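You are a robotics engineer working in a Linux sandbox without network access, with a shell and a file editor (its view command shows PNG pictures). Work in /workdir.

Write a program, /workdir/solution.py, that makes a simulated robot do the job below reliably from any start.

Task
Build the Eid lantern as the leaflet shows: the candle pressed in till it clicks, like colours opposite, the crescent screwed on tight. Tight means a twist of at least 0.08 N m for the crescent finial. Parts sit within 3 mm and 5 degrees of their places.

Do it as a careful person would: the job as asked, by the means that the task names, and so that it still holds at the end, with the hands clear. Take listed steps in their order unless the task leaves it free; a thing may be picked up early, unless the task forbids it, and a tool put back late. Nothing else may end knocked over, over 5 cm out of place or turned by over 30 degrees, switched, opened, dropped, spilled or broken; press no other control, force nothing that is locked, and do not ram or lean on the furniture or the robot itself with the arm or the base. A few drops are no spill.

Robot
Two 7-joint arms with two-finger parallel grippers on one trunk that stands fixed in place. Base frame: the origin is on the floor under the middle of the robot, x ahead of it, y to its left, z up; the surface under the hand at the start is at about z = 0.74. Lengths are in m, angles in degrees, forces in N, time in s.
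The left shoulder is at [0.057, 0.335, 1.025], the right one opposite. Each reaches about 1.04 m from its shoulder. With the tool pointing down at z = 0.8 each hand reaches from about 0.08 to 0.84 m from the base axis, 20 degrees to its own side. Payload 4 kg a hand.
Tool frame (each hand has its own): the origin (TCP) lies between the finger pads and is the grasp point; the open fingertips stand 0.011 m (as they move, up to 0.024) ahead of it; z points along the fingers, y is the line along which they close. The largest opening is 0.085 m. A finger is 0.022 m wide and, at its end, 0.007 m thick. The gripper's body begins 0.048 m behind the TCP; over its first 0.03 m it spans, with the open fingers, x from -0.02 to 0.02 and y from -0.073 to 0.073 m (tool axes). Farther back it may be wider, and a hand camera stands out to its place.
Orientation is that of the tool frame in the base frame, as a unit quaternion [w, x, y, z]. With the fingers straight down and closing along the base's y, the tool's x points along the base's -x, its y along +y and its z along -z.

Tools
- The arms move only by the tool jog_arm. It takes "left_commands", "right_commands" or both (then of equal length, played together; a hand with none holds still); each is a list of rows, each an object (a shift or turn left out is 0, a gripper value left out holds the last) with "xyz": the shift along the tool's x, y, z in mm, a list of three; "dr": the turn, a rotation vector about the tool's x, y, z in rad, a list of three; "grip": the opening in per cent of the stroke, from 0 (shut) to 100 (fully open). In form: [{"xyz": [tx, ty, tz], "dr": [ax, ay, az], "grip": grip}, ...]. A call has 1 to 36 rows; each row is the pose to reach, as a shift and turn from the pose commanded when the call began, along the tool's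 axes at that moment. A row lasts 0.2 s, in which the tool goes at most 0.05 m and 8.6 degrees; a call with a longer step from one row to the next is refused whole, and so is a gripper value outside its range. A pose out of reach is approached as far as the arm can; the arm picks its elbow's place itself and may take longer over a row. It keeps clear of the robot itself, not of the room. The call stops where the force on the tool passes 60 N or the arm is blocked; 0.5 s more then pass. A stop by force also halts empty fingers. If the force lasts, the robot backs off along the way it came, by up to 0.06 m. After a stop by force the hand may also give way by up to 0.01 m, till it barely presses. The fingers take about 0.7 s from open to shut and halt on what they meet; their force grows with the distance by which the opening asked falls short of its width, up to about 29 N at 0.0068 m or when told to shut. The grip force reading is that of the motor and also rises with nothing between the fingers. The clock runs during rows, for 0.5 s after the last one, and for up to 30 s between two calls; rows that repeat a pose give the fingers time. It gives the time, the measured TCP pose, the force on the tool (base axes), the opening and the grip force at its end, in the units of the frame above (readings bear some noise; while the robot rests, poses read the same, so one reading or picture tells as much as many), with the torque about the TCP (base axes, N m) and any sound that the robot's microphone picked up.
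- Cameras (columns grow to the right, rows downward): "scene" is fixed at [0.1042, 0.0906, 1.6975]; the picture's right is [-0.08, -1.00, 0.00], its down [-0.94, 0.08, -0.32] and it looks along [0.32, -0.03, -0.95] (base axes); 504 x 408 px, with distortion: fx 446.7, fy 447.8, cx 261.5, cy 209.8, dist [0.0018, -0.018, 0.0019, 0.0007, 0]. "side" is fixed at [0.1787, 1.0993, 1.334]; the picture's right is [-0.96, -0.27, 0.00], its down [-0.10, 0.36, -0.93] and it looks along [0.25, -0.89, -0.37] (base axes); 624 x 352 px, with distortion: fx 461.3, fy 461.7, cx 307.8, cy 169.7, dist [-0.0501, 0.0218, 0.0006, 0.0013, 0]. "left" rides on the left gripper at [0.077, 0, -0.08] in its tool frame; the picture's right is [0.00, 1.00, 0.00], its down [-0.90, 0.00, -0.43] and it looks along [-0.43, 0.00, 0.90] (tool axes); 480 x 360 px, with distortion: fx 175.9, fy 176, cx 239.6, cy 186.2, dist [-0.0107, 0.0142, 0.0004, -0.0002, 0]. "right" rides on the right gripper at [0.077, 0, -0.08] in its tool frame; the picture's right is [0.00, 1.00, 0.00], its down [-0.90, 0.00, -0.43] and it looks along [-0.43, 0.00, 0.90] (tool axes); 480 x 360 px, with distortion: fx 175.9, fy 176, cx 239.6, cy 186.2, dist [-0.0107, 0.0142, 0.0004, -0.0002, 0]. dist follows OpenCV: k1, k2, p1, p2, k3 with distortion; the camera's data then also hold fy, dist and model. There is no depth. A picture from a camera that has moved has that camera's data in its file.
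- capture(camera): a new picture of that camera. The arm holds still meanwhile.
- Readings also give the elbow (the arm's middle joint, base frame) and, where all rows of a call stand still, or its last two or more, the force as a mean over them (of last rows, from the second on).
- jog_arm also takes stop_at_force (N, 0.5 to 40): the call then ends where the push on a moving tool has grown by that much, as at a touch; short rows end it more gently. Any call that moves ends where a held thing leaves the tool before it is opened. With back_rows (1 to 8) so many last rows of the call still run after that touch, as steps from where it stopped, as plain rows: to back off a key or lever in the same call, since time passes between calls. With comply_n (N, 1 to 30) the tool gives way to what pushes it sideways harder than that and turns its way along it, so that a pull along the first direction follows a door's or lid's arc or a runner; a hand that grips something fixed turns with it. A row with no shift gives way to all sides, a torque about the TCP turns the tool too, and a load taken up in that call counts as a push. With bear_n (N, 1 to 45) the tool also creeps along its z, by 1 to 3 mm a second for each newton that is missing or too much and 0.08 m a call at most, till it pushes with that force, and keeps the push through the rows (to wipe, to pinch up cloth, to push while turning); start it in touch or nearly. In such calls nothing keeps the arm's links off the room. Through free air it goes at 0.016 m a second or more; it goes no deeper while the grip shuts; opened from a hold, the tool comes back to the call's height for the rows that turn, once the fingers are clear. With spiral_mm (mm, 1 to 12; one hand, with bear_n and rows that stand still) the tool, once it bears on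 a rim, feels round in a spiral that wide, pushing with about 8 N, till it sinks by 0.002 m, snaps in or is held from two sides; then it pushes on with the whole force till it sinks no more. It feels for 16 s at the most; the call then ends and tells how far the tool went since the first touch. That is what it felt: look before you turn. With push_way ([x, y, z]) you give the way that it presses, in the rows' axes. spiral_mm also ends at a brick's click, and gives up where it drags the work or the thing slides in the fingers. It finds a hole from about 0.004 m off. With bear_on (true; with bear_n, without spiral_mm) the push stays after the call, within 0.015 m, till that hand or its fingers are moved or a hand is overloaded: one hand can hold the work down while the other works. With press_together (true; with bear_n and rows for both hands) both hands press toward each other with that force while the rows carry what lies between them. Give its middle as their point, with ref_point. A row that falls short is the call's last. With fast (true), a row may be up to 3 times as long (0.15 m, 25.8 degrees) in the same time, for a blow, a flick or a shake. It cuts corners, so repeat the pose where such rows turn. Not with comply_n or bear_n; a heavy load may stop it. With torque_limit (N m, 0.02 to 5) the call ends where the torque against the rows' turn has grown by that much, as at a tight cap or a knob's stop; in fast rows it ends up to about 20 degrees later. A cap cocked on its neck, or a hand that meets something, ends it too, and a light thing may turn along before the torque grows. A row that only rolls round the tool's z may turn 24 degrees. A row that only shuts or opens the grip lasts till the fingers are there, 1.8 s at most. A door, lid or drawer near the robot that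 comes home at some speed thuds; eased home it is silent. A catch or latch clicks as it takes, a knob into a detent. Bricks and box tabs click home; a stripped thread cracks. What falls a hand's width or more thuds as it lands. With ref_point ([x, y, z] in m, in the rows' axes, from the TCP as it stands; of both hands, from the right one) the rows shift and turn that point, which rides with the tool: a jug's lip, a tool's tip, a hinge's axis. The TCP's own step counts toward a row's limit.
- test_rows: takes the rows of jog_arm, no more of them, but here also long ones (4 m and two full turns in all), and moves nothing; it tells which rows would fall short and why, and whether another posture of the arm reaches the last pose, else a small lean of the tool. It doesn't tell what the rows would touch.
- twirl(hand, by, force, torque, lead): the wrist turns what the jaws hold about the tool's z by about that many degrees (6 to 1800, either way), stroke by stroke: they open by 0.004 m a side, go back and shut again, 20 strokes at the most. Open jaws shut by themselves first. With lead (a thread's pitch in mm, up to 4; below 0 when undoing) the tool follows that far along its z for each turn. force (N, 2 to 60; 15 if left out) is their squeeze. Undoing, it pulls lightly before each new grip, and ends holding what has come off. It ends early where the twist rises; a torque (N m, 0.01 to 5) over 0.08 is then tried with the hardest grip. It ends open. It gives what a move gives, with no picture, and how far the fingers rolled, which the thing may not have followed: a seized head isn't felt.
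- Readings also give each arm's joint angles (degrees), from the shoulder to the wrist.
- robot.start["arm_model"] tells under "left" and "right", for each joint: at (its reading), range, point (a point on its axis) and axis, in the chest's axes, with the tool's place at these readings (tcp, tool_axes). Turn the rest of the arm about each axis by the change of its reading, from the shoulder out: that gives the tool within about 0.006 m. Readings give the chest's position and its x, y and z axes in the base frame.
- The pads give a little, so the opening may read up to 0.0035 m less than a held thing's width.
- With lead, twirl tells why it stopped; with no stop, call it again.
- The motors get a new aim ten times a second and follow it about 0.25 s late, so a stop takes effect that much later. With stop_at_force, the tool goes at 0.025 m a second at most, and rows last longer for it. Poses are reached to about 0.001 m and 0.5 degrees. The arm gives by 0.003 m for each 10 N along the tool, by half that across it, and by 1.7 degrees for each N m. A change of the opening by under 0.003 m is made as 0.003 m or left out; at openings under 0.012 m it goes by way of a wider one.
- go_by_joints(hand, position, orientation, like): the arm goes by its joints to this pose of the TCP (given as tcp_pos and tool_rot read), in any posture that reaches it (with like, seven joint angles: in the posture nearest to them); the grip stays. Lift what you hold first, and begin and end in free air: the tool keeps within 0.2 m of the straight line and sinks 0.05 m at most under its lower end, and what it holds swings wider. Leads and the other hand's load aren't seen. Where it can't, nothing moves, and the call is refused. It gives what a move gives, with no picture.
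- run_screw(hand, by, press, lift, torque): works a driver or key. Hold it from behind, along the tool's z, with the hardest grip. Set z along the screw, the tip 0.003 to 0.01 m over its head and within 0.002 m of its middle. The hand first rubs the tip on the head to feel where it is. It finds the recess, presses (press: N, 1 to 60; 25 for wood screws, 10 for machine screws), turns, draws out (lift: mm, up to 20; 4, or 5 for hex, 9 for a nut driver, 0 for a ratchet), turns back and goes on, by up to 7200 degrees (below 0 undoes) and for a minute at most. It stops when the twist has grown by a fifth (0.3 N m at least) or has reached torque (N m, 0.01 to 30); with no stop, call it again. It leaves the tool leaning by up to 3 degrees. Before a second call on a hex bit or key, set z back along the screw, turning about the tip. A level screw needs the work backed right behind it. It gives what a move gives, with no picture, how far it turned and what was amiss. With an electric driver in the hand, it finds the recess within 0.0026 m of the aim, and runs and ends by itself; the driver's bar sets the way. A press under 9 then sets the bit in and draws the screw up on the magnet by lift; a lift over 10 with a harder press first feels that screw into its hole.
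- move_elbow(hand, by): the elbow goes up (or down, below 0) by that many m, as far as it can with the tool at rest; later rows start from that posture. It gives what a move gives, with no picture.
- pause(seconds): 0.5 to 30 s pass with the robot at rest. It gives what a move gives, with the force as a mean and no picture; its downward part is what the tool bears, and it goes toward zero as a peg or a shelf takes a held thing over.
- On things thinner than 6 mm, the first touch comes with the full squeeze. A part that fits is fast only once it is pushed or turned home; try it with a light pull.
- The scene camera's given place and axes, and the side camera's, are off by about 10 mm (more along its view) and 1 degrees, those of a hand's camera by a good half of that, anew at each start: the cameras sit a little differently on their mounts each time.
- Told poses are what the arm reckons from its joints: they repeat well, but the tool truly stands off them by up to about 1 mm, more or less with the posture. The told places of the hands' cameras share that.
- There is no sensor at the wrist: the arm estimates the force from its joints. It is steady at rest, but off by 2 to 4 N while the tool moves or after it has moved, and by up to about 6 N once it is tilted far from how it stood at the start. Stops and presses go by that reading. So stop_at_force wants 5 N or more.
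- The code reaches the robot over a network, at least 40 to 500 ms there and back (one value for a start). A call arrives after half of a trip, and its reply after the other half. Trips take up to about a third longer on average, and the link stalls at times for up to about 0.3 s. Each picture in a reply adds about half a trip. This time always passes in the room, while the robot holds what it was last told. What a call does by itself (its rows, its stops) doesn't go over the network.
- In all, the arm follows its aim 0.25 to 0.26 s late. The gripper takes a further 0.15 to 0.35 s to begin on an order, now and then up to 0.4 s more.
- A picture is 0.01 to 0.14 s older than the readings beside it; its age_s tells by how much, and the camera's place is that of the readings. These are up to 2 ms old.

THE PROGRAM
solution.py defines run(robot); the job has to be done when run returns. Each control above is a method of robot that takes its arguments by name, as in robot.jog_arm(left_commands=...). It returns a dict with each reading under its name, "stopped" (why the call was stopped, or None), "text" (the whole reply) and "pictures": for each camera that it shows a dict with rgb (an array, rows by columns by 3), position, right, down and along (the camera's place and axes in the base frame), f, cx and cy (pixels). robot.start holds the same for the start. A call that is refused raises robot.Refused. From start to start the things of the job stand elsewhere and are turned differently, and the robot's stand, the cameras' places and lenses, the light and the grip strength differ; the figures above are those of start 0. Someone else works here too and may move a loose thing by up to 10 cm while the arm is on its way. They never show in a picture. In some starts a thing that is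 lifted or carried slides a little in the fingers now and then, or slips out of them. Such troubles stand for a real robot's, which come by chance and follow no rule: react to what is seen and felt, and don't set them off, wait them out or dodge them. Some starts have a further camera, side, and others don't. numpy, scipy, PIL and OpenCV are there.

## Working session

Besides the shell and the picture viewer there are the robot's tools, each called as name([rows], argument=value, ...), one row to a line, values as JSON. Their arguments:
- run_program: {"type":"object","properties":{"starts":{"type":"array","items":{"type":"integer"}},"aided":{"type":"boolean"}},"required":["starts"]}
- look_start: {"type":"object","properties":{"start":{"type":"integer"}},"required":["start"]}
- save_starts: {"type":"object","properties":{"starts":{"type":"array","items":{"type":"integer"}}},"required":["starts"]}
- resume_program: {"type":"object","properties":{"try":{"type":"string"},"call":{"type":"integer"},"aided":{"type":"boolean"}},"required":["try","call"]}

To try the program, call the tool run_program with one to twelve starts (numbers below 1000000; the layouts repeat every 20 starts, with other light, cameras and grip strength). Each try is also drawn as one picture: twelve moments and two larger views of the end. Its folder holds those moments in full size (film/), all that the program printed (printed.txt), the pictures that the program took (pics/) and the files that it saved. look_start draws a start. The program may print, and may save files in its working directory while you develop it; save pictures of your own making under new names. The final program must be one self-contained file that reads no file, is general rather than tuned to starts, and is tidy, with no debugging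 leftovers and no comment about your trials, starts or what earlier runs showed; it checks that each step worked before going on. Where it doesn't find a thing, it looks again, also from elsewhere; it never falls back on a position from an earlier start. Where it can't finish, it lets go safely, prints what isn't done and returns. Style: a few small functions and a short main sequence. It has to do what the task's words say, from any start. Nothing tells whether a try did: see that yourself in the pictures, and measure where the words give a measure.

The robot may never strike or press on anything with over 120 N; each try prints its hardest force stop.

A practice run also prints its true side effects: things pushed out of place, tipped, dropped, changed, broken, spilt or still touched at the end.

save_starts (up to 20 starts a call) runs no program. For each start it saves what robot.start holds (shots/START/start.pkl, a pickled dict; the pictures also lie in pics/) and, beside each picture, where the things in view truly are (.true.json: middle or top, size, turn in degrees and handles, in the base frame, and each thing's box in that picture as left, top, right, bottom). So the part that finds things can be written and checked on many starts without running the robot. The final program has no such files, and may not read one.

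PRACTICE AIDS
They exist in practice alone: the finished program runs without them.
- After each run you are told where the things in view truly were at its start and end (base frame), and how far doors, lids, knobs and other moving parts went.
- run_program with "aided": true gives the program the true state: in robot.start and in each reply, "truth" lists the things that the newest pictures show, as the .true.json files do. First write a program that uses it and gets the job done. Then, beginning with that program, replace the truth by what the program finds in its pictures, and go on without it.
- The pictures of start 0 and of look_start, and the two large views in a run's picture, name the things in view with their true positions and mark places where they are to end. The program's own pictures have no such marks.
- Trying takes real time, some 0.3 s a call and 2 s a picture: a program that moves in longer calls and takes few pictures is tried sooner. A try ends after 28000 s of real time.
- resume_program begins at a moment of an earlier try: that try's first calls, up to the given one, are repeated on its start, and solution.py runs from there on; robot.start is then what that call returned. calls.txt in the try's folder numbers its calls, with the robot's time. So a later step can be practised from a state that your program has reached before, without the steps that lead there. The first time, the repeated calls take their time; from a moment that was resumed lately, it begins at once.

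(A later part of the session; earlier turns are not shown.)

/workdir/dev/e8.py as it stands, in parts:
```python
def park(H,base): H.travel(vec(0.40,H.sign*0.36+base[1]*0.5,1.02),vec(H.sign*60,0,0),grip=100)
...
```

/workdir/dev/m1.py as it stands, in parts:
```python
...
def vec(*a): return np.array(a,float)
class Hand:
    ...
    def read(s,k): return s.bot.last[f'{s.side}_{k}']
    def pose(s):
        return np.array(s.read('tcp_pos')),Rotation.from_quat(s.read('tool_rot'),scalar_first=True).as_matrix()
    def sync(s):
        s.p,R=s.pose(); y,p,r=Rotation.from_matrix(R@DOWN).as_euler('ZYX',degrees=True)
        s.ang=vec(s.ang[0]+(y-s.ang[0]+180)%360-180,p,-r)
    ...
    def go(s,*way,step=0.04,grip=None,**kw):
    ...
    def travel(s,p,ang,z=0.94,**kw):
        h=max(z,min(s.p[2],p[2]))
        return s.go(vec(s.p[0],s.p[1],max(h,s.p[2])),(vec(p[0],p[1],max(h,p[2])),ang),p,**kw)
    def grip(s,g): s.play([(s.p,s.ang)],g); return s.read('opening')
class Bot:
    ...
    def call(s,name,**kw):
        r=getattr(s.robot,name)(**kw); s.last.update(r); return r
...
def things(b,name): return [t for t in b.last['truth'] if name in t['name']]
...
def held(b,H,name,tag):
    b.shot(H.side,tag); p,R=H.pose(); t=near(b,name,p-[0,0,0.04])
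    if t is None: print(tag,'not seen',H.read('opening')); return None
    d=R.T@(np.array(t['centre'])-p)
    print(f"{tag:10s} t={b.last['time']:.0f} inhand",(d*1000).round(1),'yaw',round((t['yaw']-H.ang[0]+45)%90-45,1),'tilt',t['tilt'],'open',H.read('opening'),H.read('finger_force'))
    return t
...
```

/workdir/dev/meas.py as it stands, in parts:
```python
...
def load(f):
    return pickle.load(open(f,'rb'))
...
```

View /workdir/v/a.png

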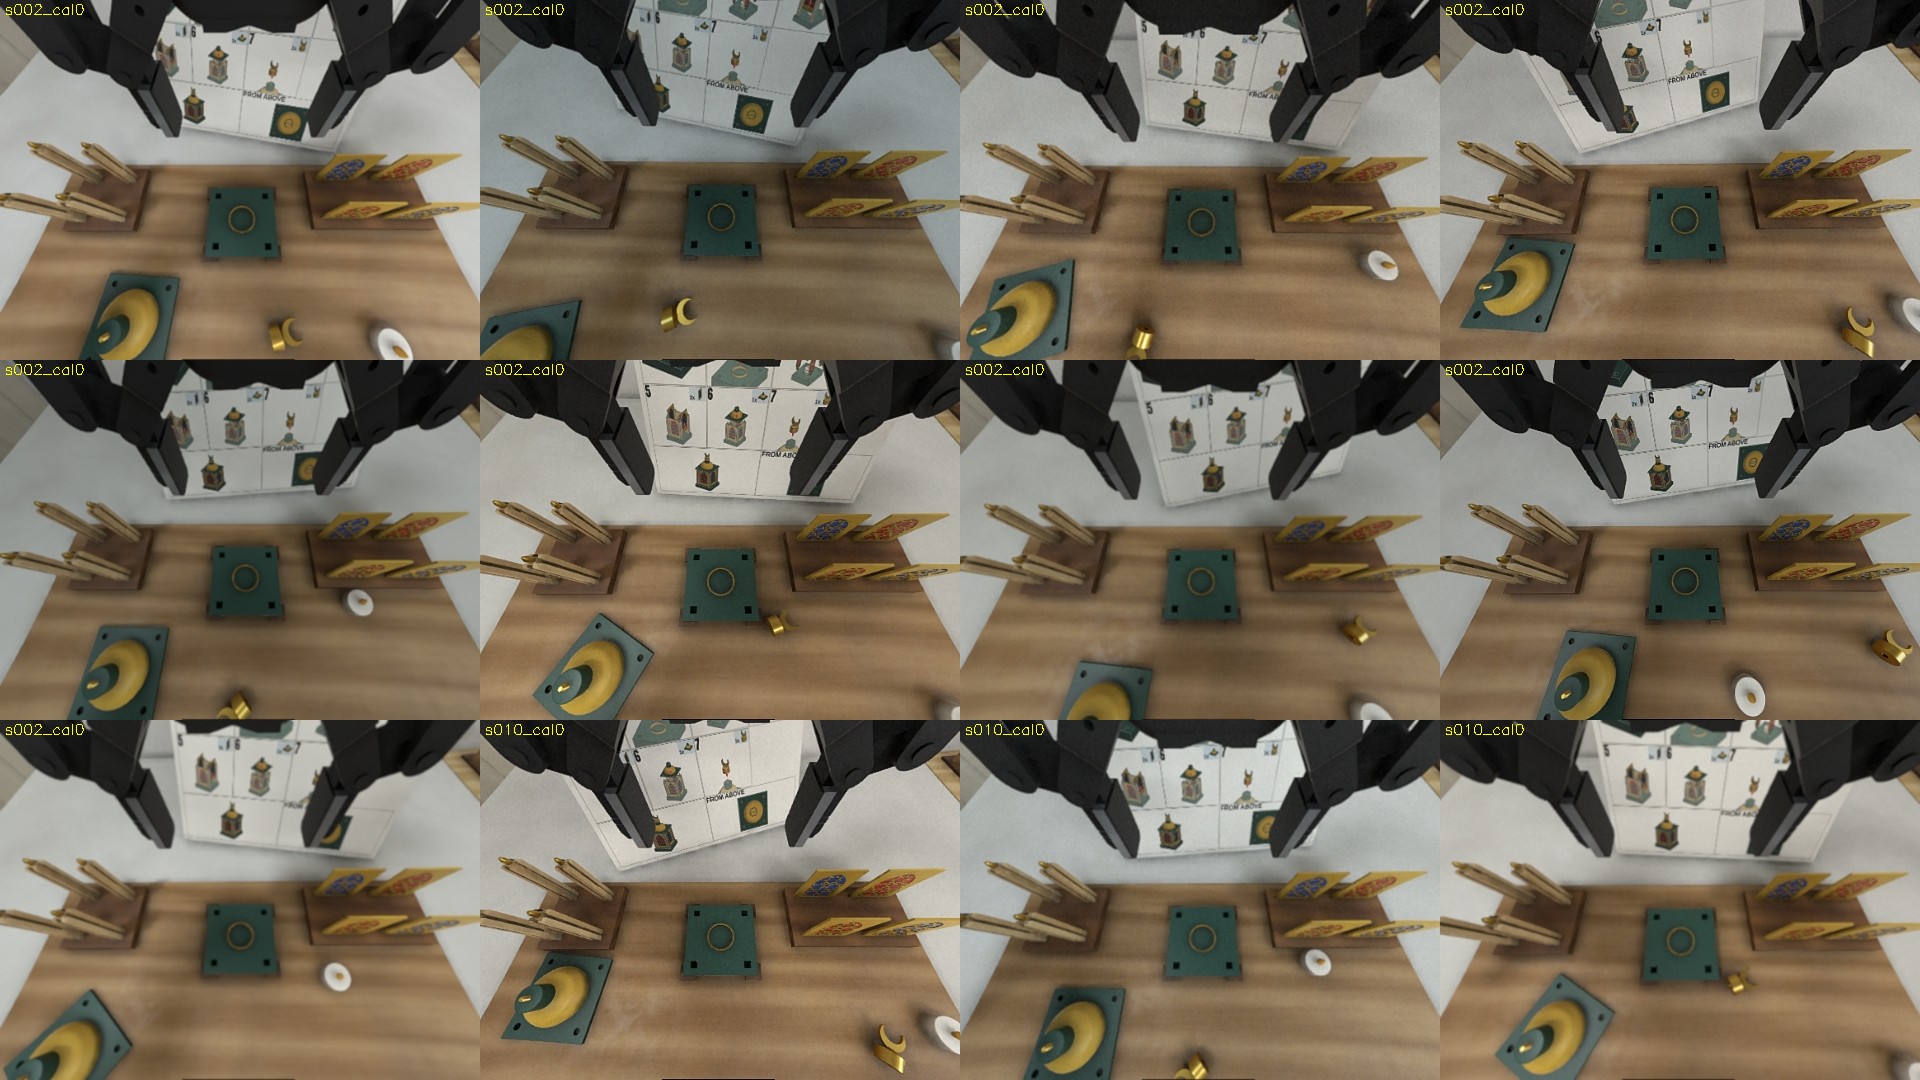

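View /workdir/v/b.png

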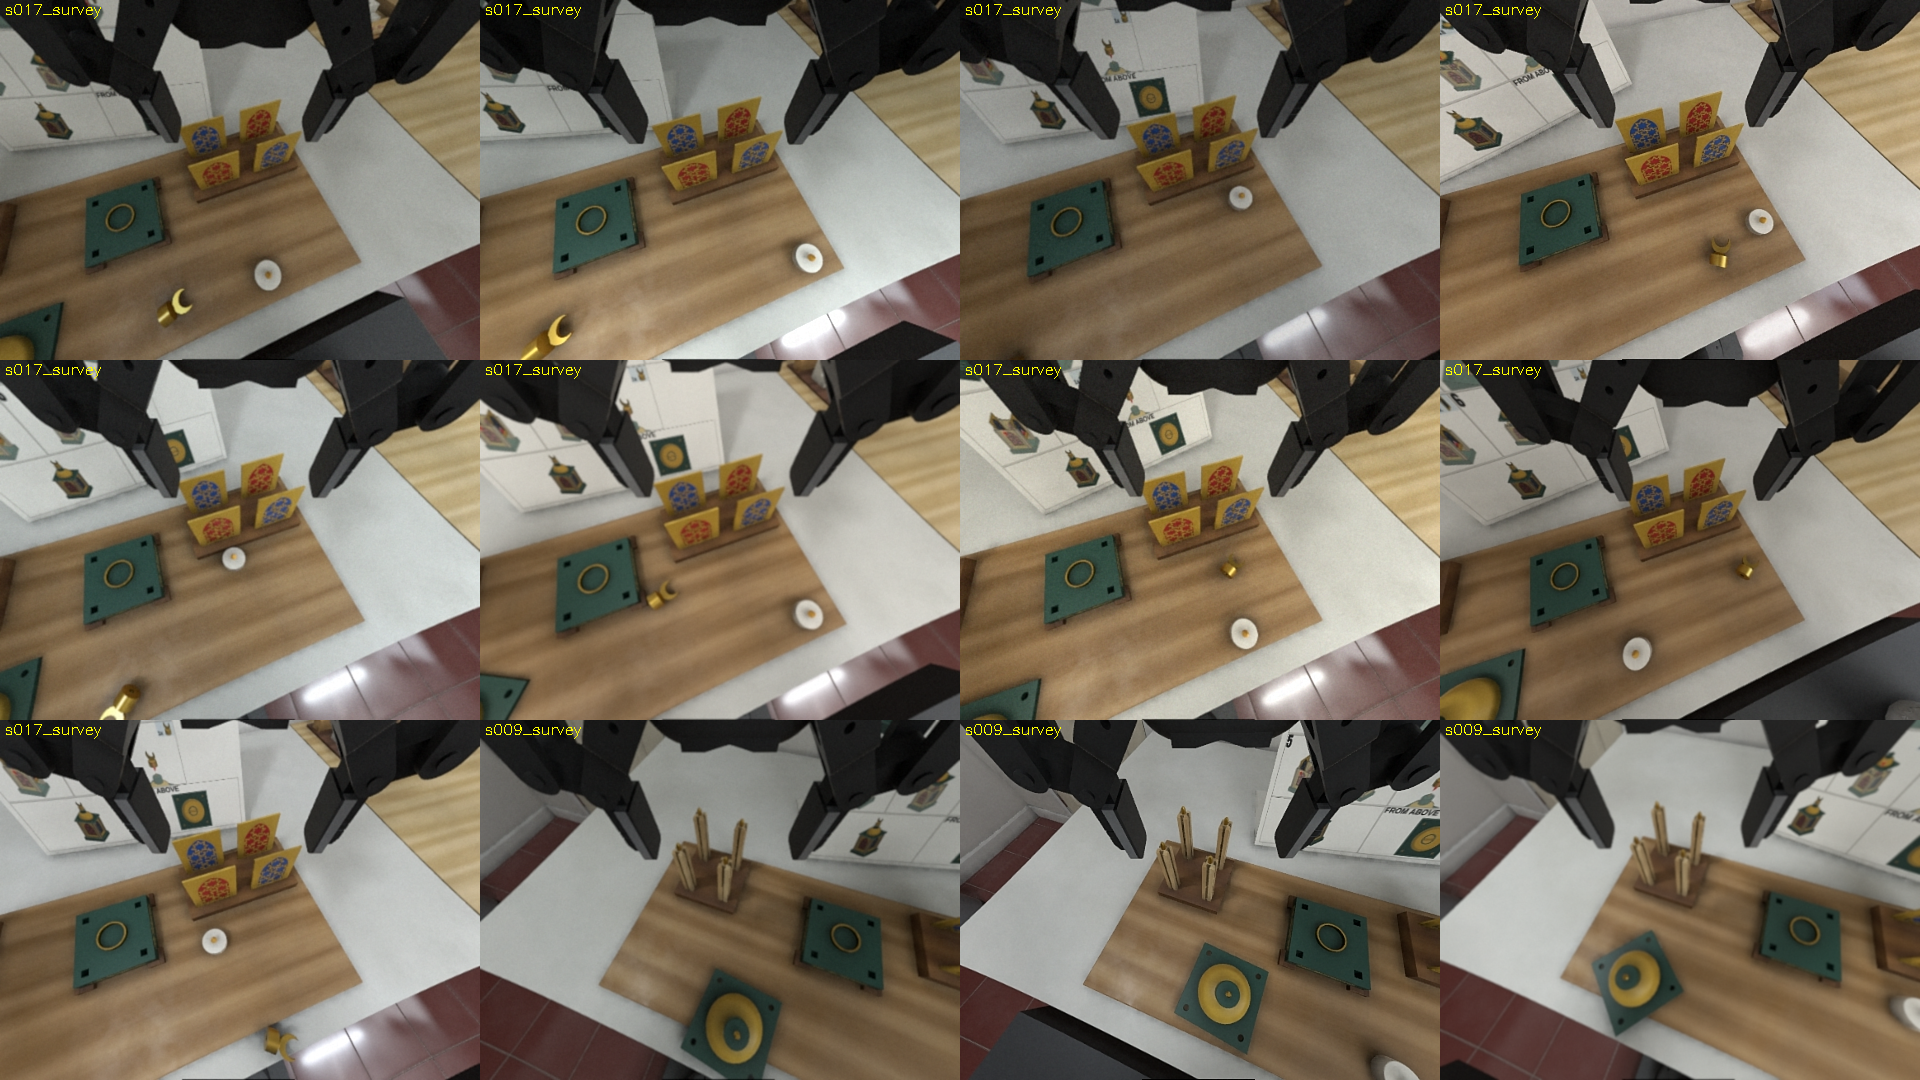

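```bash
cd /workdir; cat > dev/e9.py <<'E'
def trial(b,H,p,ang,offs,drop,force=8):
    for o in offs:
        a=ang+vec(o[2],0,0)
        H.go((p+vec(o[0],o[1],0)/1000,a),step=0.01)
        e=(H.pose()[0]-p)*1000
        r=H.go(H.p-drop*UP,stop_at_force=force)
        print(o,'err',e[:2].round(1),'z',H.pose()[0][2],'f',np.round(H.read('contact_force'),1),'snap' in r['text'])
        if 'snap' in r['text']: return
        H.go(vec(H.p[0],H.p[1],p[2]),step=0.01)
def run(robot):
    b=Bot(robot); L,R=b.L,b.R
    base=np.array(things(b,'base')[0]['centre']); top=vec(base[0],base[1],0.766)
    c=np.array([t for t in robot.start['truth'] if 'candle' in t['name']][0]['centre'])
    park(L,base); ang=vec(-45,0,0)
    R.travel(vec(c[0],c[1],0.778),ang,grip=65); R.grip(0)
    R.travel(top+0.05*UP,ang,z=0.9)
    trial(b,R,R.p,ang,[(6,0,0),(5,0,0),(4,0,0),(0,-4,0),(3,0,0),(0,3,0),(2,0,0),(0,0,0)],0.03,20)
    held(b,R,'candle','cand'); R.grip(65); R.go(R.p+0.1*UP); park(R,base)
    for k,(q,d) in enumerate(zip([(0.005,0.205),(0.075,0.205),(0.005,0.27),(0.075,0.27)],[(1,-1),(-1,-1),(1,1),(-1,1)])):
        p=vec(base[0]+q[0],base[1]+q[1],0.855); ang=vec(90,0,0)
        L.travel(p,ang,grip=40); L.grip(0)
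        L.go(p+0.025*UP,step=0.01); p=vec(base[0]+0.041*d[0],base[1]+0.041*d[1],0.882)
        L.travel(p,ang,z=1.0)
        if k==0: trial(b,L,p,ang,[(2,0,0),(-2,0,0),(0,2,0),(0,-2,0),(3,0,0),(0,3,0),(-3,0,0),(0,-3,0),(4,0,0),(0,4,0),(2,2,0),(0,0,4),(0,0,8)],0.035)
        if k==1:
            L.go(p+vec(0.004,0,-0.006)); r=b.call('jog_arm',left_commands=[{}]*3,bear_n=10,spiral_mm=6); L.sync(); print('spiral',L.p-p,r['text'][:400]); held(b,L,'post','sp')
        else: L.go((p,ang)); L.go(L.p-0.04*UP,stop_at_force=8)
        L.grip(40); L.go(L.p+0.07*UP)
    park(L,base)
    for k,(q,d,y) in enumerate([((0.005,-0.17),(1,0),-90),((0.075,-0.27),(-1,0),-90),((0.075,-0.17),(0,1),0),((0.005,-0.27),(0,-1),-180)]):
        p=vec(base[0]+q[0],base[1]+q[1],0.848); ang=vec(-90,0,0)
        R.travel(p,ang,grip=25); R.grip(0)
        R.go(p+0.025*UP,step=0.01); p=vec(base[0]+0.041*d[0],base[1]+0.041*d[1],0.985); ang=vec(y,0,0)
        R.travel(p,ang,z=1.0)
        if k==0: trial(b,R,p,ang,[(2,0,0),(-2,0,0),(0,2,0),(0,-2,0),(3,0,0),(0,3,0),(-3,0,0),(0,-3,0),(4,0,0),(0,4,0),(0,0,3)],0.04); held(b,R,'pane','tr')
        R.go((p,ang)); R.go(R.p-0.14*UP,stop_at_force=8); print('pane',R.p)
        R.grip(25); R.go(R.p+0.07*UP)
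    park(R,base)
    t=[t for t in robot.start['truth'] if 'roof' in t['name']][0]; c=np.array(t['centre'])
    ang=vec(90+(t['yaw']+45)%90-45,0,0)
    L.travel(vec(c[0],c[1],0.81),ang,grip=60); L.grip(0); ang=vec(90,0,0)
    p=vec(base[0],base[1],0.95); L.travel(p,ang,z=0.98)
    trial(b,L,p,ang,[(2,0,0),(-2,0,0),(0,2,0),(0,-2,0),(3,0,0),(0,3,0),(-3,0,0),(0,-3,0),(4,0,0),(0,4,0),(0,0,2),(0,0,3),(0,0,4),(0,0,0)],0.03)
    held(b,L,'roof','roof')
E
cat dev/m1.py > solution.py; sed -n '1,/^def fetch/p' dev/e8.py | head -n -1 >> solution.py; cat dev/e9.py >> solution.py; grep -n "^def " solution.py
```

```text
5:def rot(axis,deg): return Rotation.from_euler(axis,deg,degrees=True).as_matrix()
6:def tool_axes(ang): return rot('ZYX',[ang[0],ang[1],-ang[2]])@DOWN
7:def vec(*a): return np.array(a,float)
50:def brief(r):
52:def things(b,name): return [t for t in b.last['truth'] if name in t['name']]
53:def near(b,name,p):
56:def held(b,H,name,tag):
62:def aim(target,dist,ang,off=(0,0)):
65:def park(H,base): H.travel(vec(0.40,H.sign*0.36+base[1]*0.5,1.02),vec(H.sign*60,0,0),grip=100)
66:def trial(b,H,p,ang,offs,drop,force=8):
75:def run(robot):
```

run_program(starts=[2], aided=true)

```text
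start 2: the program ran to its end; ended at 323 s after 208 calls; force stops 0; side effects: lantern roof is still touched; picture: runs/013_start2/film.png
truly, at the start (base frame, m): corner post middle [0.472, 0.227, 0.812], turned -90.0 degrees; corner post middle [0.472, 0.162, 0.812], turned -90.0 degrees; corner post middle [0.542, 0.227, 0.812], turned -90.0 degrees; corner post middle [0.542, 0.162, 0.812], turned -90.0 degrees; red window pane middle [0.472, -0.213, 0.797], turned -90.0 degrees; blue window pane middle [0.472, -0.313, 0.797], turned -90.0 degrees; red window pane middle [0.542, -0.313, 0.797], turned -90.0 degrees; blue window pane middle [0.542, -0.213, 0.797], turned -90.0 degrees; lantern roof middle [0.293, 0.202, 0.778], turned -82.0 degrees; battery candle middle [0.306, -0.332, 0.764], turned 70.0 degrees; crescent finial middle [0.339, 0.014, 0.759], turned 19.0 degrees; lantern base middle [0.467, -0.043, 0.759], turned -90.0 degrees; lantern jig middle [0.427, -0.043, 0.751], turned -90.0 degrees; leaflet middle [0.766, -0.025, 0.873], turned -105.0 degrees
truly, at the end (base frame, m): corner post middle [0.508, -0.001, 0.816], turned -90.0 degrees; corner post middle [0.507, -0.149, 0.772], turned 90.0 degrees; corner post middle [0.426, -0.002, 0.816], turned -90.0 degrees; corner post middle [0.426, -0.084, 0.816], turned -90.0 degrees; red window pane middle [0.559, -0.063, 0.756], turned 11.0 degrees; blue window pane middle [0.467, -0.083, 0.817], turned -179.0 degrees; red window pane middle [0.426, -0.042, 0.817], turned -89.0 degrees; blue window pane middle [0.466, -0.001, 0.817], turned 0.0 degrees; lantern roof middle [0.466, -0.043, 0.918], turned -90.0 degrees; battery candle middle [0.467, -0.043, 0.785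], turned 71.0 degrees; crescent finial middle [0.341, 0.015, 0.759], turned 19.0 degrees; lantern base middle [0.467, -0.043, 0.759], turned -90.0 degrees; lantern jig middle [0.427, -0.043, 0.751], turned -90.0 degrees; leaflet middle [0.766, -0.025, 0.873], turned -105.0 degrees
31 f [ 0.2 -0.4  1.2] False
(0, 4, 0) err [-0.3  5.2] z 0.8728 f [1.1 0.2 2.2] False
(2, 2, 0) err [1.  0.9] z 0.8728 f [1.1 0.1 0.7] False
(0, 0, 4) err [-0.2  0.2] z 0.8728 f [-0.9  0.3  0.8] False
(0, 0, 8) err [ 0.  -0.3] z 0.8727 f [ 0.6 -0.5  1.5] False
spiral [-0.0016 -0.0008 -0.0231] time: 115.1
left_tcp_pos: [0.4244, -0.0848, 0.8589]
left_tool_rot: [0.008, -0.706, 0.708, -0.007]
left_contact_force: [1.0, 1.7, 1.2]
left_mean force: [0.32, 0.22, 8.09]
left_torque: [-0.11, 0.22, -0.11]
left_opening: 0.016
left_finger_force: 23.5
left_joint angles: [36.6, 44.7, -22.8, 79.5, 19.7, 59.1, 26.5]
left_elbow: [0.2992, 0.159, 1.3259]
right_tcp_pos: [0.3992, -0.3814, 1.0207]
right_tool_r
sp         t=115 inhand [ 0.3  0.3 42.9] yaw 0.2 tilt 1 open 0.016 23.5
(2, 0, 0) err [ 3.1 -0.5] z 0.9452 f [ 0.   1.  -0.3] False
(-2, 0, 0) err [-0.5 -0.9] z 0.9454 f [0.7 1.  1.4] False
(0, 2, 0) err [1.7 1.1] z 0.9719 f [0.7 1.7 0.3] False
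(0, -2, 0) err [-0.6 -2. ] z 0.9452 f [0.8 0.9 0.7] False
(3, 0, 0) err [2.3 0.7] z 0.9453 f [ 0.3  0.7 -0.1] False
(0, 3, 0) err [-1.4  3.3] z 0.9451 f [-0.2  1.1  0.5] False
(-3, 0, 0) err [-3.9  0.8] z 0.9707 f [0.1 1.  0.2] False
(0, -3, 0) err [-0.4 -2.9] z 0.9443 f [0.8 0.7 0. ] False
(4, 0, 0) err [3.4 0.4] z 0.9678 f [ 0.8  0.8 -0.7] False
(0, 4, 0) err [0.  3.3] z 0.9757 f [ 1.3  0.6 -0.1] False
(0, 0, 3) err [ 0.1 -0.3] z 0.9642 f [0.3 1.3 0.9] False
tr         t=203 inhand [11.8 -0.2 47. ] yaw 0.1 tilt 21 open 0.0029 19.2
pane [ 0.5085 -0.0431  0.9698]
pane [ 0.4253 -0.0432  0.8681]
pane [ 0.4665 -0.0019  0.8675]
pane [ 0.4677 -0.0844  0.8676]
(2, 0, 0) err [1.8 0.2] z 0.9357 f [-1.4  0.   1.7] False
(-2, 0, 0) err [-1.9  0.5] z 0.9356 f [-0.3 -0.1  1. ] False
(0, 2, 0) err [-1.1  1.9] z 0.9355 f [ 0.2 -2.3  2.3] False
(0, -2, 0) err [-0.4 -1.5] z 0.9357 f [-0.2  0.4  1.1] False
(3, 0, 0) err [2.8 0.1] z 0.9357 f [0.6 1.3 1.7] False
(0, 3, 0) err [0.3 3.7] z 0.9455 f [-0.7 -0.2  0. ] False
(-3, 0, 0) err [-2.7  1.1] z 0.9459 f [-0.8  0.1 -0.6] False
(0, -3, 0) err [-0.1 -3.3] z 0.9458 f [0.9 0.6 1.5] False
(4, 0, 0) err [3.5 0.9] z 0.9458 f [-0.9  0.4  0.1] False
(0, 4, 0) err [0.2 4.4] z 0.9458 f [-0.1 -0.7  1.8] False
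(0, 0, 2) err [-0.4 -0.1] z 0.9353 f [ 0.7 -0.1  0.3] False
(0, 0, 3) err [-0.4  0.1] z 0.9409 f [ 0.  -0.3  1.4] False
(0, 0, 4) err [0.4 0.3] z 0.9455 f [-0.7  0.3  2.3] False
(0, 0, 0) err [0.4 0.6] z 0.9351 f [ 0.2 -0.9  1.6] False
roof       t=323 inhand [ 0.6  0.6 32.9] yaw -0.2 tilt 0 open 0.0301 23.5
```

```bash
cd /workdir; cat runs/013_start2/printed.txt
```

```text
(6, 0, 0) err [5.3 0. ] z 0.8042 f [0.2 0.4 2.1] False
(5, 0, 0) err [5.6 0.4] z 0.8043 f [-0.6  0.7 -0.1] False
(4, 0, 0) err [3.8 0. ] z 0.8033 f [1.1 0.2 0.3] False
(0, -4, 0) err [ 1.1 -3.7] z 0.8025 f [1.2 0.8 0.3] False
(3, 0, 0) err [ 2.2 -0.2] z 0.7966 f [-2.2  0.4  0.4] True
cand       t=30 inhand [-0.2  0.5 11.6] yaw 25.7 tilt 0 open 0.0378 23.8
(2, 0, 0) err [2.  0.1] z 0.8596 f [-0.2 -1.2  1. ] False
(-2, 0, 0) err [-2.   0.3] z 0.8733 f [-0.2 -1.5  4.1] False
(0, 2, 0) err [0.  1.9] z 0.8733 f [ 0.  -0.3  2.4] False
(0, -2, 0) err [-0.6 -1.7] z 0.8733 f [ 0.  -0.2  1.4] False
(3, 0, 0) err [3.  0.3] z 0.8727 f [ 0.1 -0.2  1.3] False
(0, 3, 0) err [0.1 3.2] z 0.8732 f [ 0.7 -0.7  2.1] False
(-3, 0, 0) err [-2.8  1.3] z 0.873 f [-0.7 -0.3  1.8] False
(0, -3, 0) err [-0.1 -3.1] z 0.8591 f [0.6 0.8 2.2] False
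(4, 0, 0) err [4.3 1.2] z 0.8731 f [ 0.2 -0.4  1.2] False
(0, 4, 0) err [-0.3  5.2] z 0.8728 f [1.1 0.2 2.2] False
(2, 2, 0) err [1.  0.9] z 0.8728 f [1.1 0.1 0.7] False
(0, 0, 4) err [-0.2  0.2] z 0.8728 f [-0.9  0.3  0.8] False
(0, 0, 8) err [ 0.  -0.3] z 0.8727 f [ 0.6 -0.5  1.5] False
spiral [-0.0016 -0.0008 -0.0231] time: 115.1
left_tcp_pos: [0.4244, -0.0848, 0.8589]
left_tool_rot: [0.008, -0.706, 0.708, -0.007]
left_contact_force: [1.0, 1.7, 1.2]
left_mean force: [0.32, 0.22, 8.09]
left_torque: [-0.11, 0.22, -0.11]
left_opening: 0.016
left_finger_force: 23.5
left_joint angles: [36.6, 44.7, -22.8, 79.5, 19.7, 59.1, 26.5]
left_elbow: [0.2992, 0.159, 1.3259]
right_tcp_pos: [0.3992, -0.3814, 1.0207]
right_tool_r
sp         t=115 inhand [ 0.3  0.3 42.9] yaw 0.2 tilt 1 open 0.016 23.5
(2, 0, 0) err [ 3.1 -0.5] z 0.9452 f [ 0.   1.  -0.3] False
(-2, 0, 0) err [-0.5 -0.9] z 0.9454 f [0.7 1.  1.4] False
(0, 2, 0) err [1.7 1.1] z 0.9719 f [0.7 1.7 0.3] False
(0, -2, 0) err [-0.6 -2. ] z 0.9452 f [0.8 0.9 0.7] False
(3, 0, 0) err [2.3 0.7] z 0.9453 f [ 0.3  0.7 -0.1] False
(0, 3, 0) err [-1.4  3.3] z 0.9451 f [-0.2  1.1  0.5] False
(-3, 0, 0) err [-3.9  0.8] z 0.9707 f [0.1 1.  0.2] False
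(0, -3, 0) err [-0.4 -2.9] z 0.9443 f [0.8 0.7 0. ] False
(4, 0, 0) err [3.4 0.4] z 0.9678 f [ 0.8  0.8 -0.7] False
(0, 4, 0) err [0.  3.3] z 0.9757 f [ 1.3  0.6 -0.1] False
(0, 0, 3) err [ 0.1 -0.3] z 0.9642 f [0.3 1.3 0.9] False
tr         t=203 inhand [11.8 -0.2 47. ] yaw 0.1 tilt 21 open 0.0029 19.2
pane [ 0.5085 -0.0431  0.9698]
pane [ 0.4253 -0.0432  0.8681]
pane [ 0.4665 -0.0019  0.8675]
pane [ 0.4677 -0.0844  0.8676]
(2, 0, 0) err [1.8 0.2] z 0.9357 f [-1.4  0.   1.7] False
(-2, 0, 0) err [-1.9  0.5] z 0.9356 f [-0.3 -0.1  1. ] False
(0, 2, 0) err [-1.1  1.9] z 0.9355 f [ 0.2 -2.3  2.3] False
(0, -2, 0) err [-0.4 -1.5] z 0.9357 f [-0.2  0.4  1.1] False
(3, 0, 0) err [2.8 0.1] z 0.9357 f [0.6 1.3 1.7] False
(0, 3, 0) err [0.3 3.7] z 0.9455 f [-0.7 -0.2  0. ] False
(-3, 0, 0) err [-2.7  1.1] z 0.9459 f [-0.8  0.1 -0.6] False
(0, -3, 0) err [-0.1 -3.3] z 0.9458 f [0.9 0.6 1.5] False
(4, 0, 0) err [3.5 0.9] z 0.9458 f [-0.9  0.4  0.1] False
(0, 4, 0) err [0.2 4.4] z 0.9458 f [-0.1 -0.7  1.8] False
(0, 0, 2) err [-0.4 -0.1] z 0.9353 f [ 0.7 -0.1  0.3] False
(0, 0, 3) err [-0.4  0.1] z 0.9409 f [ 0.  -0.3  1.4] False
(0, 0, 4) err [0.4 0.3] z 0.9455 f [-0.7  0.3  2.3] False
(0, 0, 0) err [0.4 0.6] z 0.9351 f [ 0.2 -0.9  1.6] False
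roof       t=323 inhand [ 0.6  0.6 32.9] yaw -0.2 tilt 0 open 0.0301 23.5
```

```bash
cd /workdir; cat > dev/crop.py <<'E'
import sys,pickle,cv2,numpy as np
# crop.py out name half scale cols files
out,name,half,sc,cols=sys.argv[1],sys.argv[2],int(sys.argv[3]),float(sys.argv[4]),int(sys.argv[5])
ims=[]
for f in sys.argv[6:]:
    d=pickle.load(open(f,'rb')); t=[t for t in d['last']['truth'] if name in t['name']]
    if not t: continue
    b=t[0]['box']; cx,cy=(b[0]+b[2])//2,(b[1]+b[3])//2
    im=cv2.copyMakeBorder(d['pic']['rgb'][:,:,::-1],500,500,500,500,0)
    im=im[500+cy-half:500+cy+half,500+cx-half:500+cx+half][::-1,::-1]
    im=cv2.resize(im,None,fx=sc,fy=sc,interpolation=cv2.INTER_CUBIC)
    cv2.putText(im,f.split('/')[1][4:]+f.split('/')[-1][4:-4],(4,14),0,0.45,(0,255,255),1); ims.append(im)
while len(ims)%cols: ims.append(np.zeros_like(ims[0]))
cv2.imwrite(out,np.vstack([np.hstack(ims[i:i+cols]) for i in range(0,len(ims),cols)]))
E
python dev/crop.py v/a.png finial 26 4 9 runs/01[12]_start*/*finlook*.pkl; python dev/crop.py v/b.png base 90 3 3 runs/012_start[456789]/s003*.pkl
```

```text
Traceback (most recent call last):
  File "/workdir/dev/crop.py", line 8, in <module>
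    b=t[0]['box']; cx,cy=(b[0]+b[2])//2,(b[1]+b[3])//2
      ~~~~^^^^^^^
KeyError: 'box'
Traceback (most recent call last):
  File "/workdir/dev/crop.py", line 8, in <module>
    b=t[0]['box']; cx,cy=(b[0]+b[2])//2,(b[1]+b[3])//2
      ~~~~^^^^^^^
KeyError: 'box'
```

View /workdir/v/a.png

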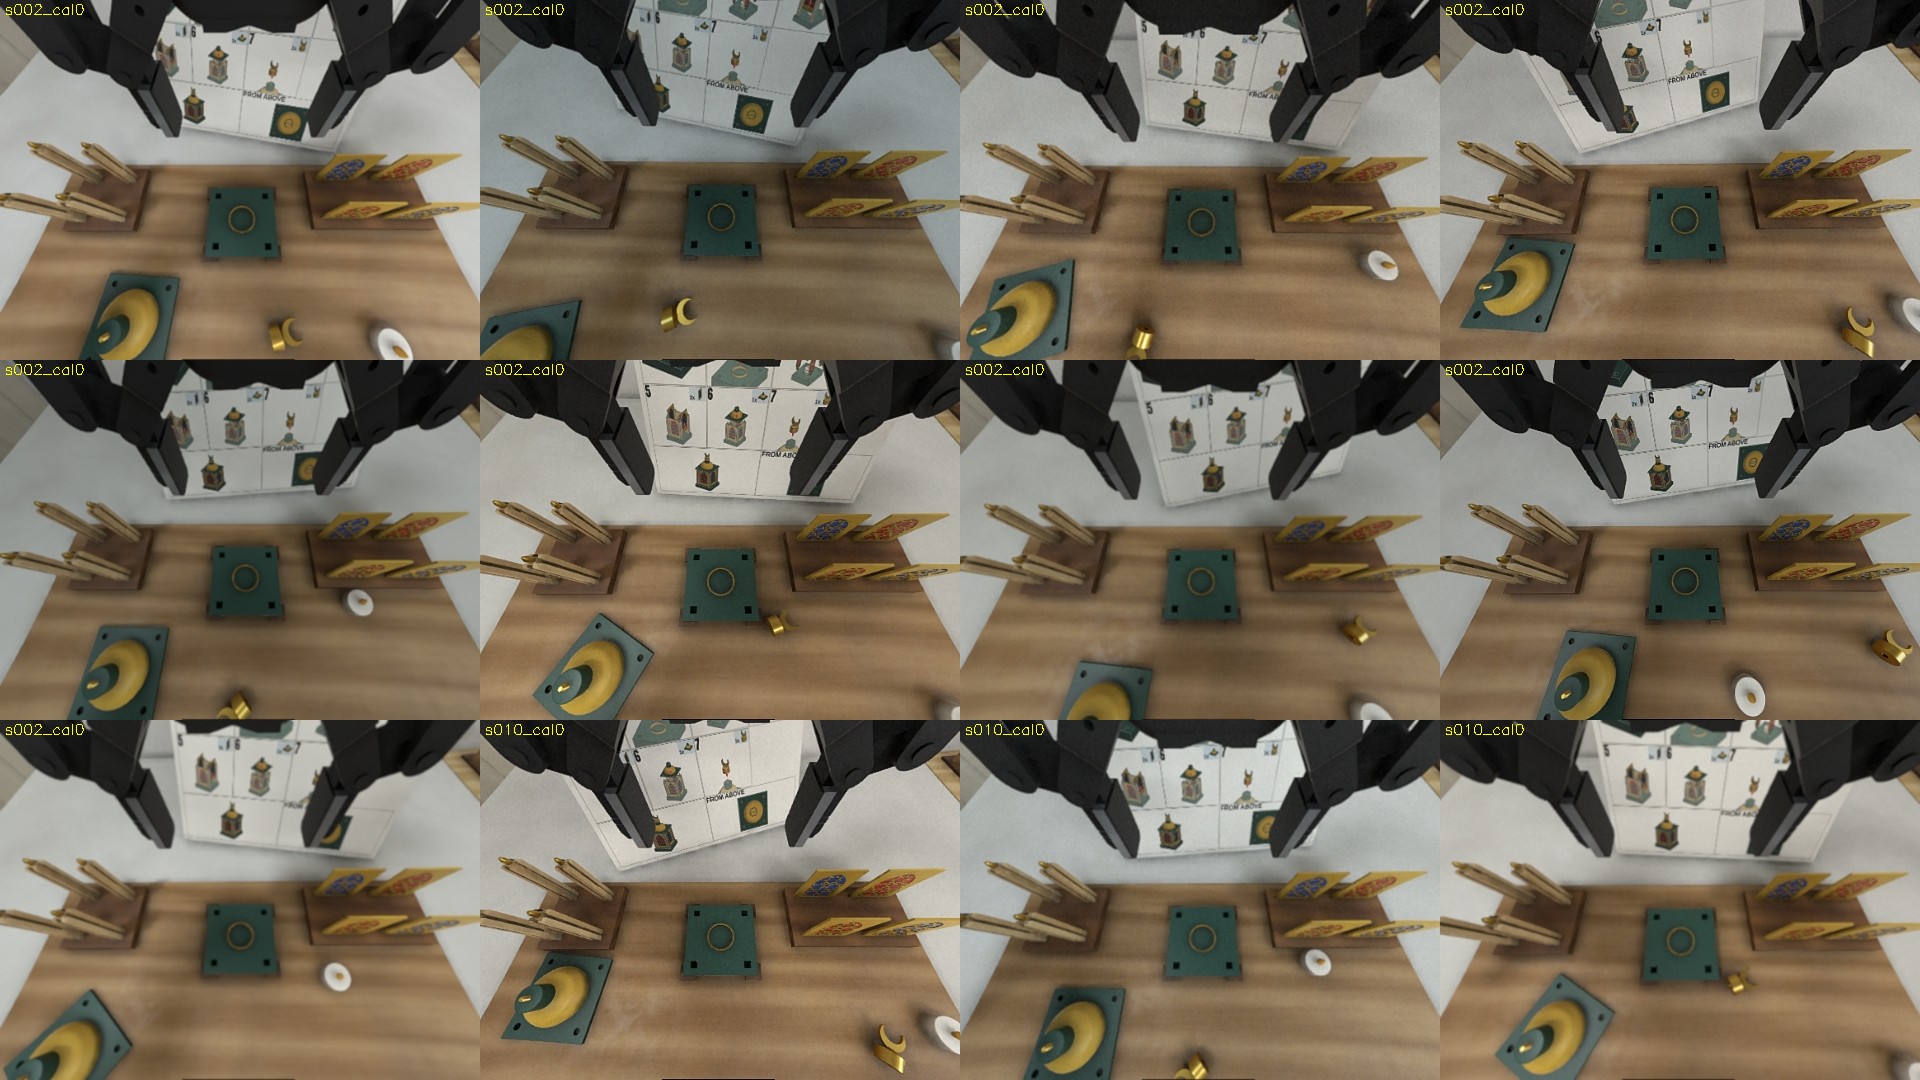

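View /workdir/v/b.png

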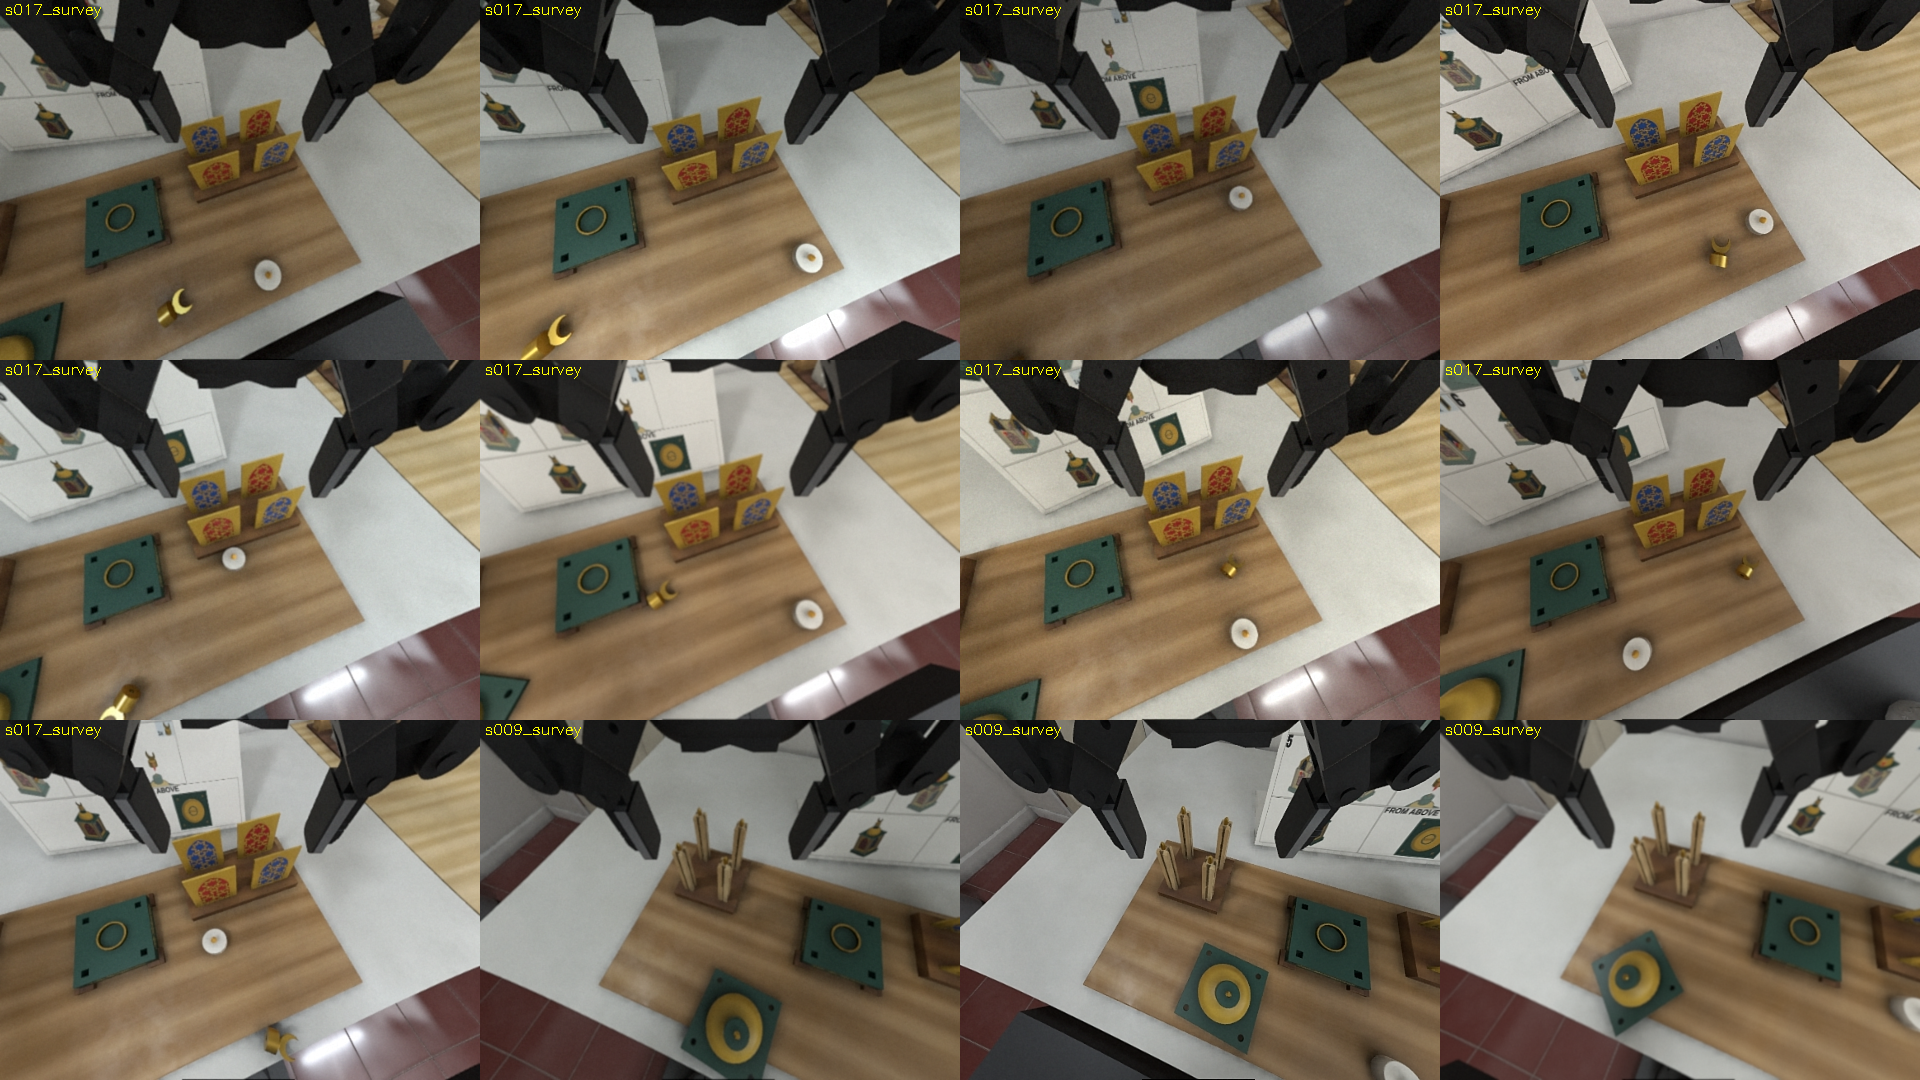

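```bash
cd /workdir; python - <<'E'
s=open('dev/crop.py').read()
s=s.replace("b=t[0]['box']; cx,cy=(b[0]+b[2])//2,(b[1]+b[3])//2","p=d['pic']; q=np.array([p['right'],p['down'],p['along']])@(np.array(t[0]['centre'])-p['position']); cx,cy=int(p['cx']+p['f']*q[0]/q[2]),int(p['cy']+p['f']*q[1]/q[2])")
open('dev/crop.py','w').write(s)
E
python dev/crop.py v/a.png finial 22 4 9 runs/01[12]_start*/*finlook*.pkl && python dev/crop.py v/b.png base 90 2.5 3 runs/012_start[456789]/s003*.pkl && python -c "
import pickle;d=pickle.load(open('runs/012_start4/s003_cal1.pkl','rb'));print({k:v for k,v in d['pic'].items() if k!='rgb'});print(d['last']['left_tcp_pos'],d['last']['left_tool_rot'])"
```

```text
{'position': array([0.4374, 0.0569, 0.9227]), 'right': array([-0.,  1.,  0.]), 'down': array([0.9033, 0.    , 0.4291]), 'along': array([ 4.291e-01,  1.000e-04, -9.032e-01]), 'f': 175.9, 'cx': 239.6, 'cy': 186.2, 'fy': 176.0, 'dist': array([-0.0107,  0.0142,  0.0004, -0.0002,  0.    ]), 'model': 'radial', 'age_s': 0.036}
[0.5143, 0.0564, 0.8427] [-0.002, -0.001, 1.0, 0.0]
```

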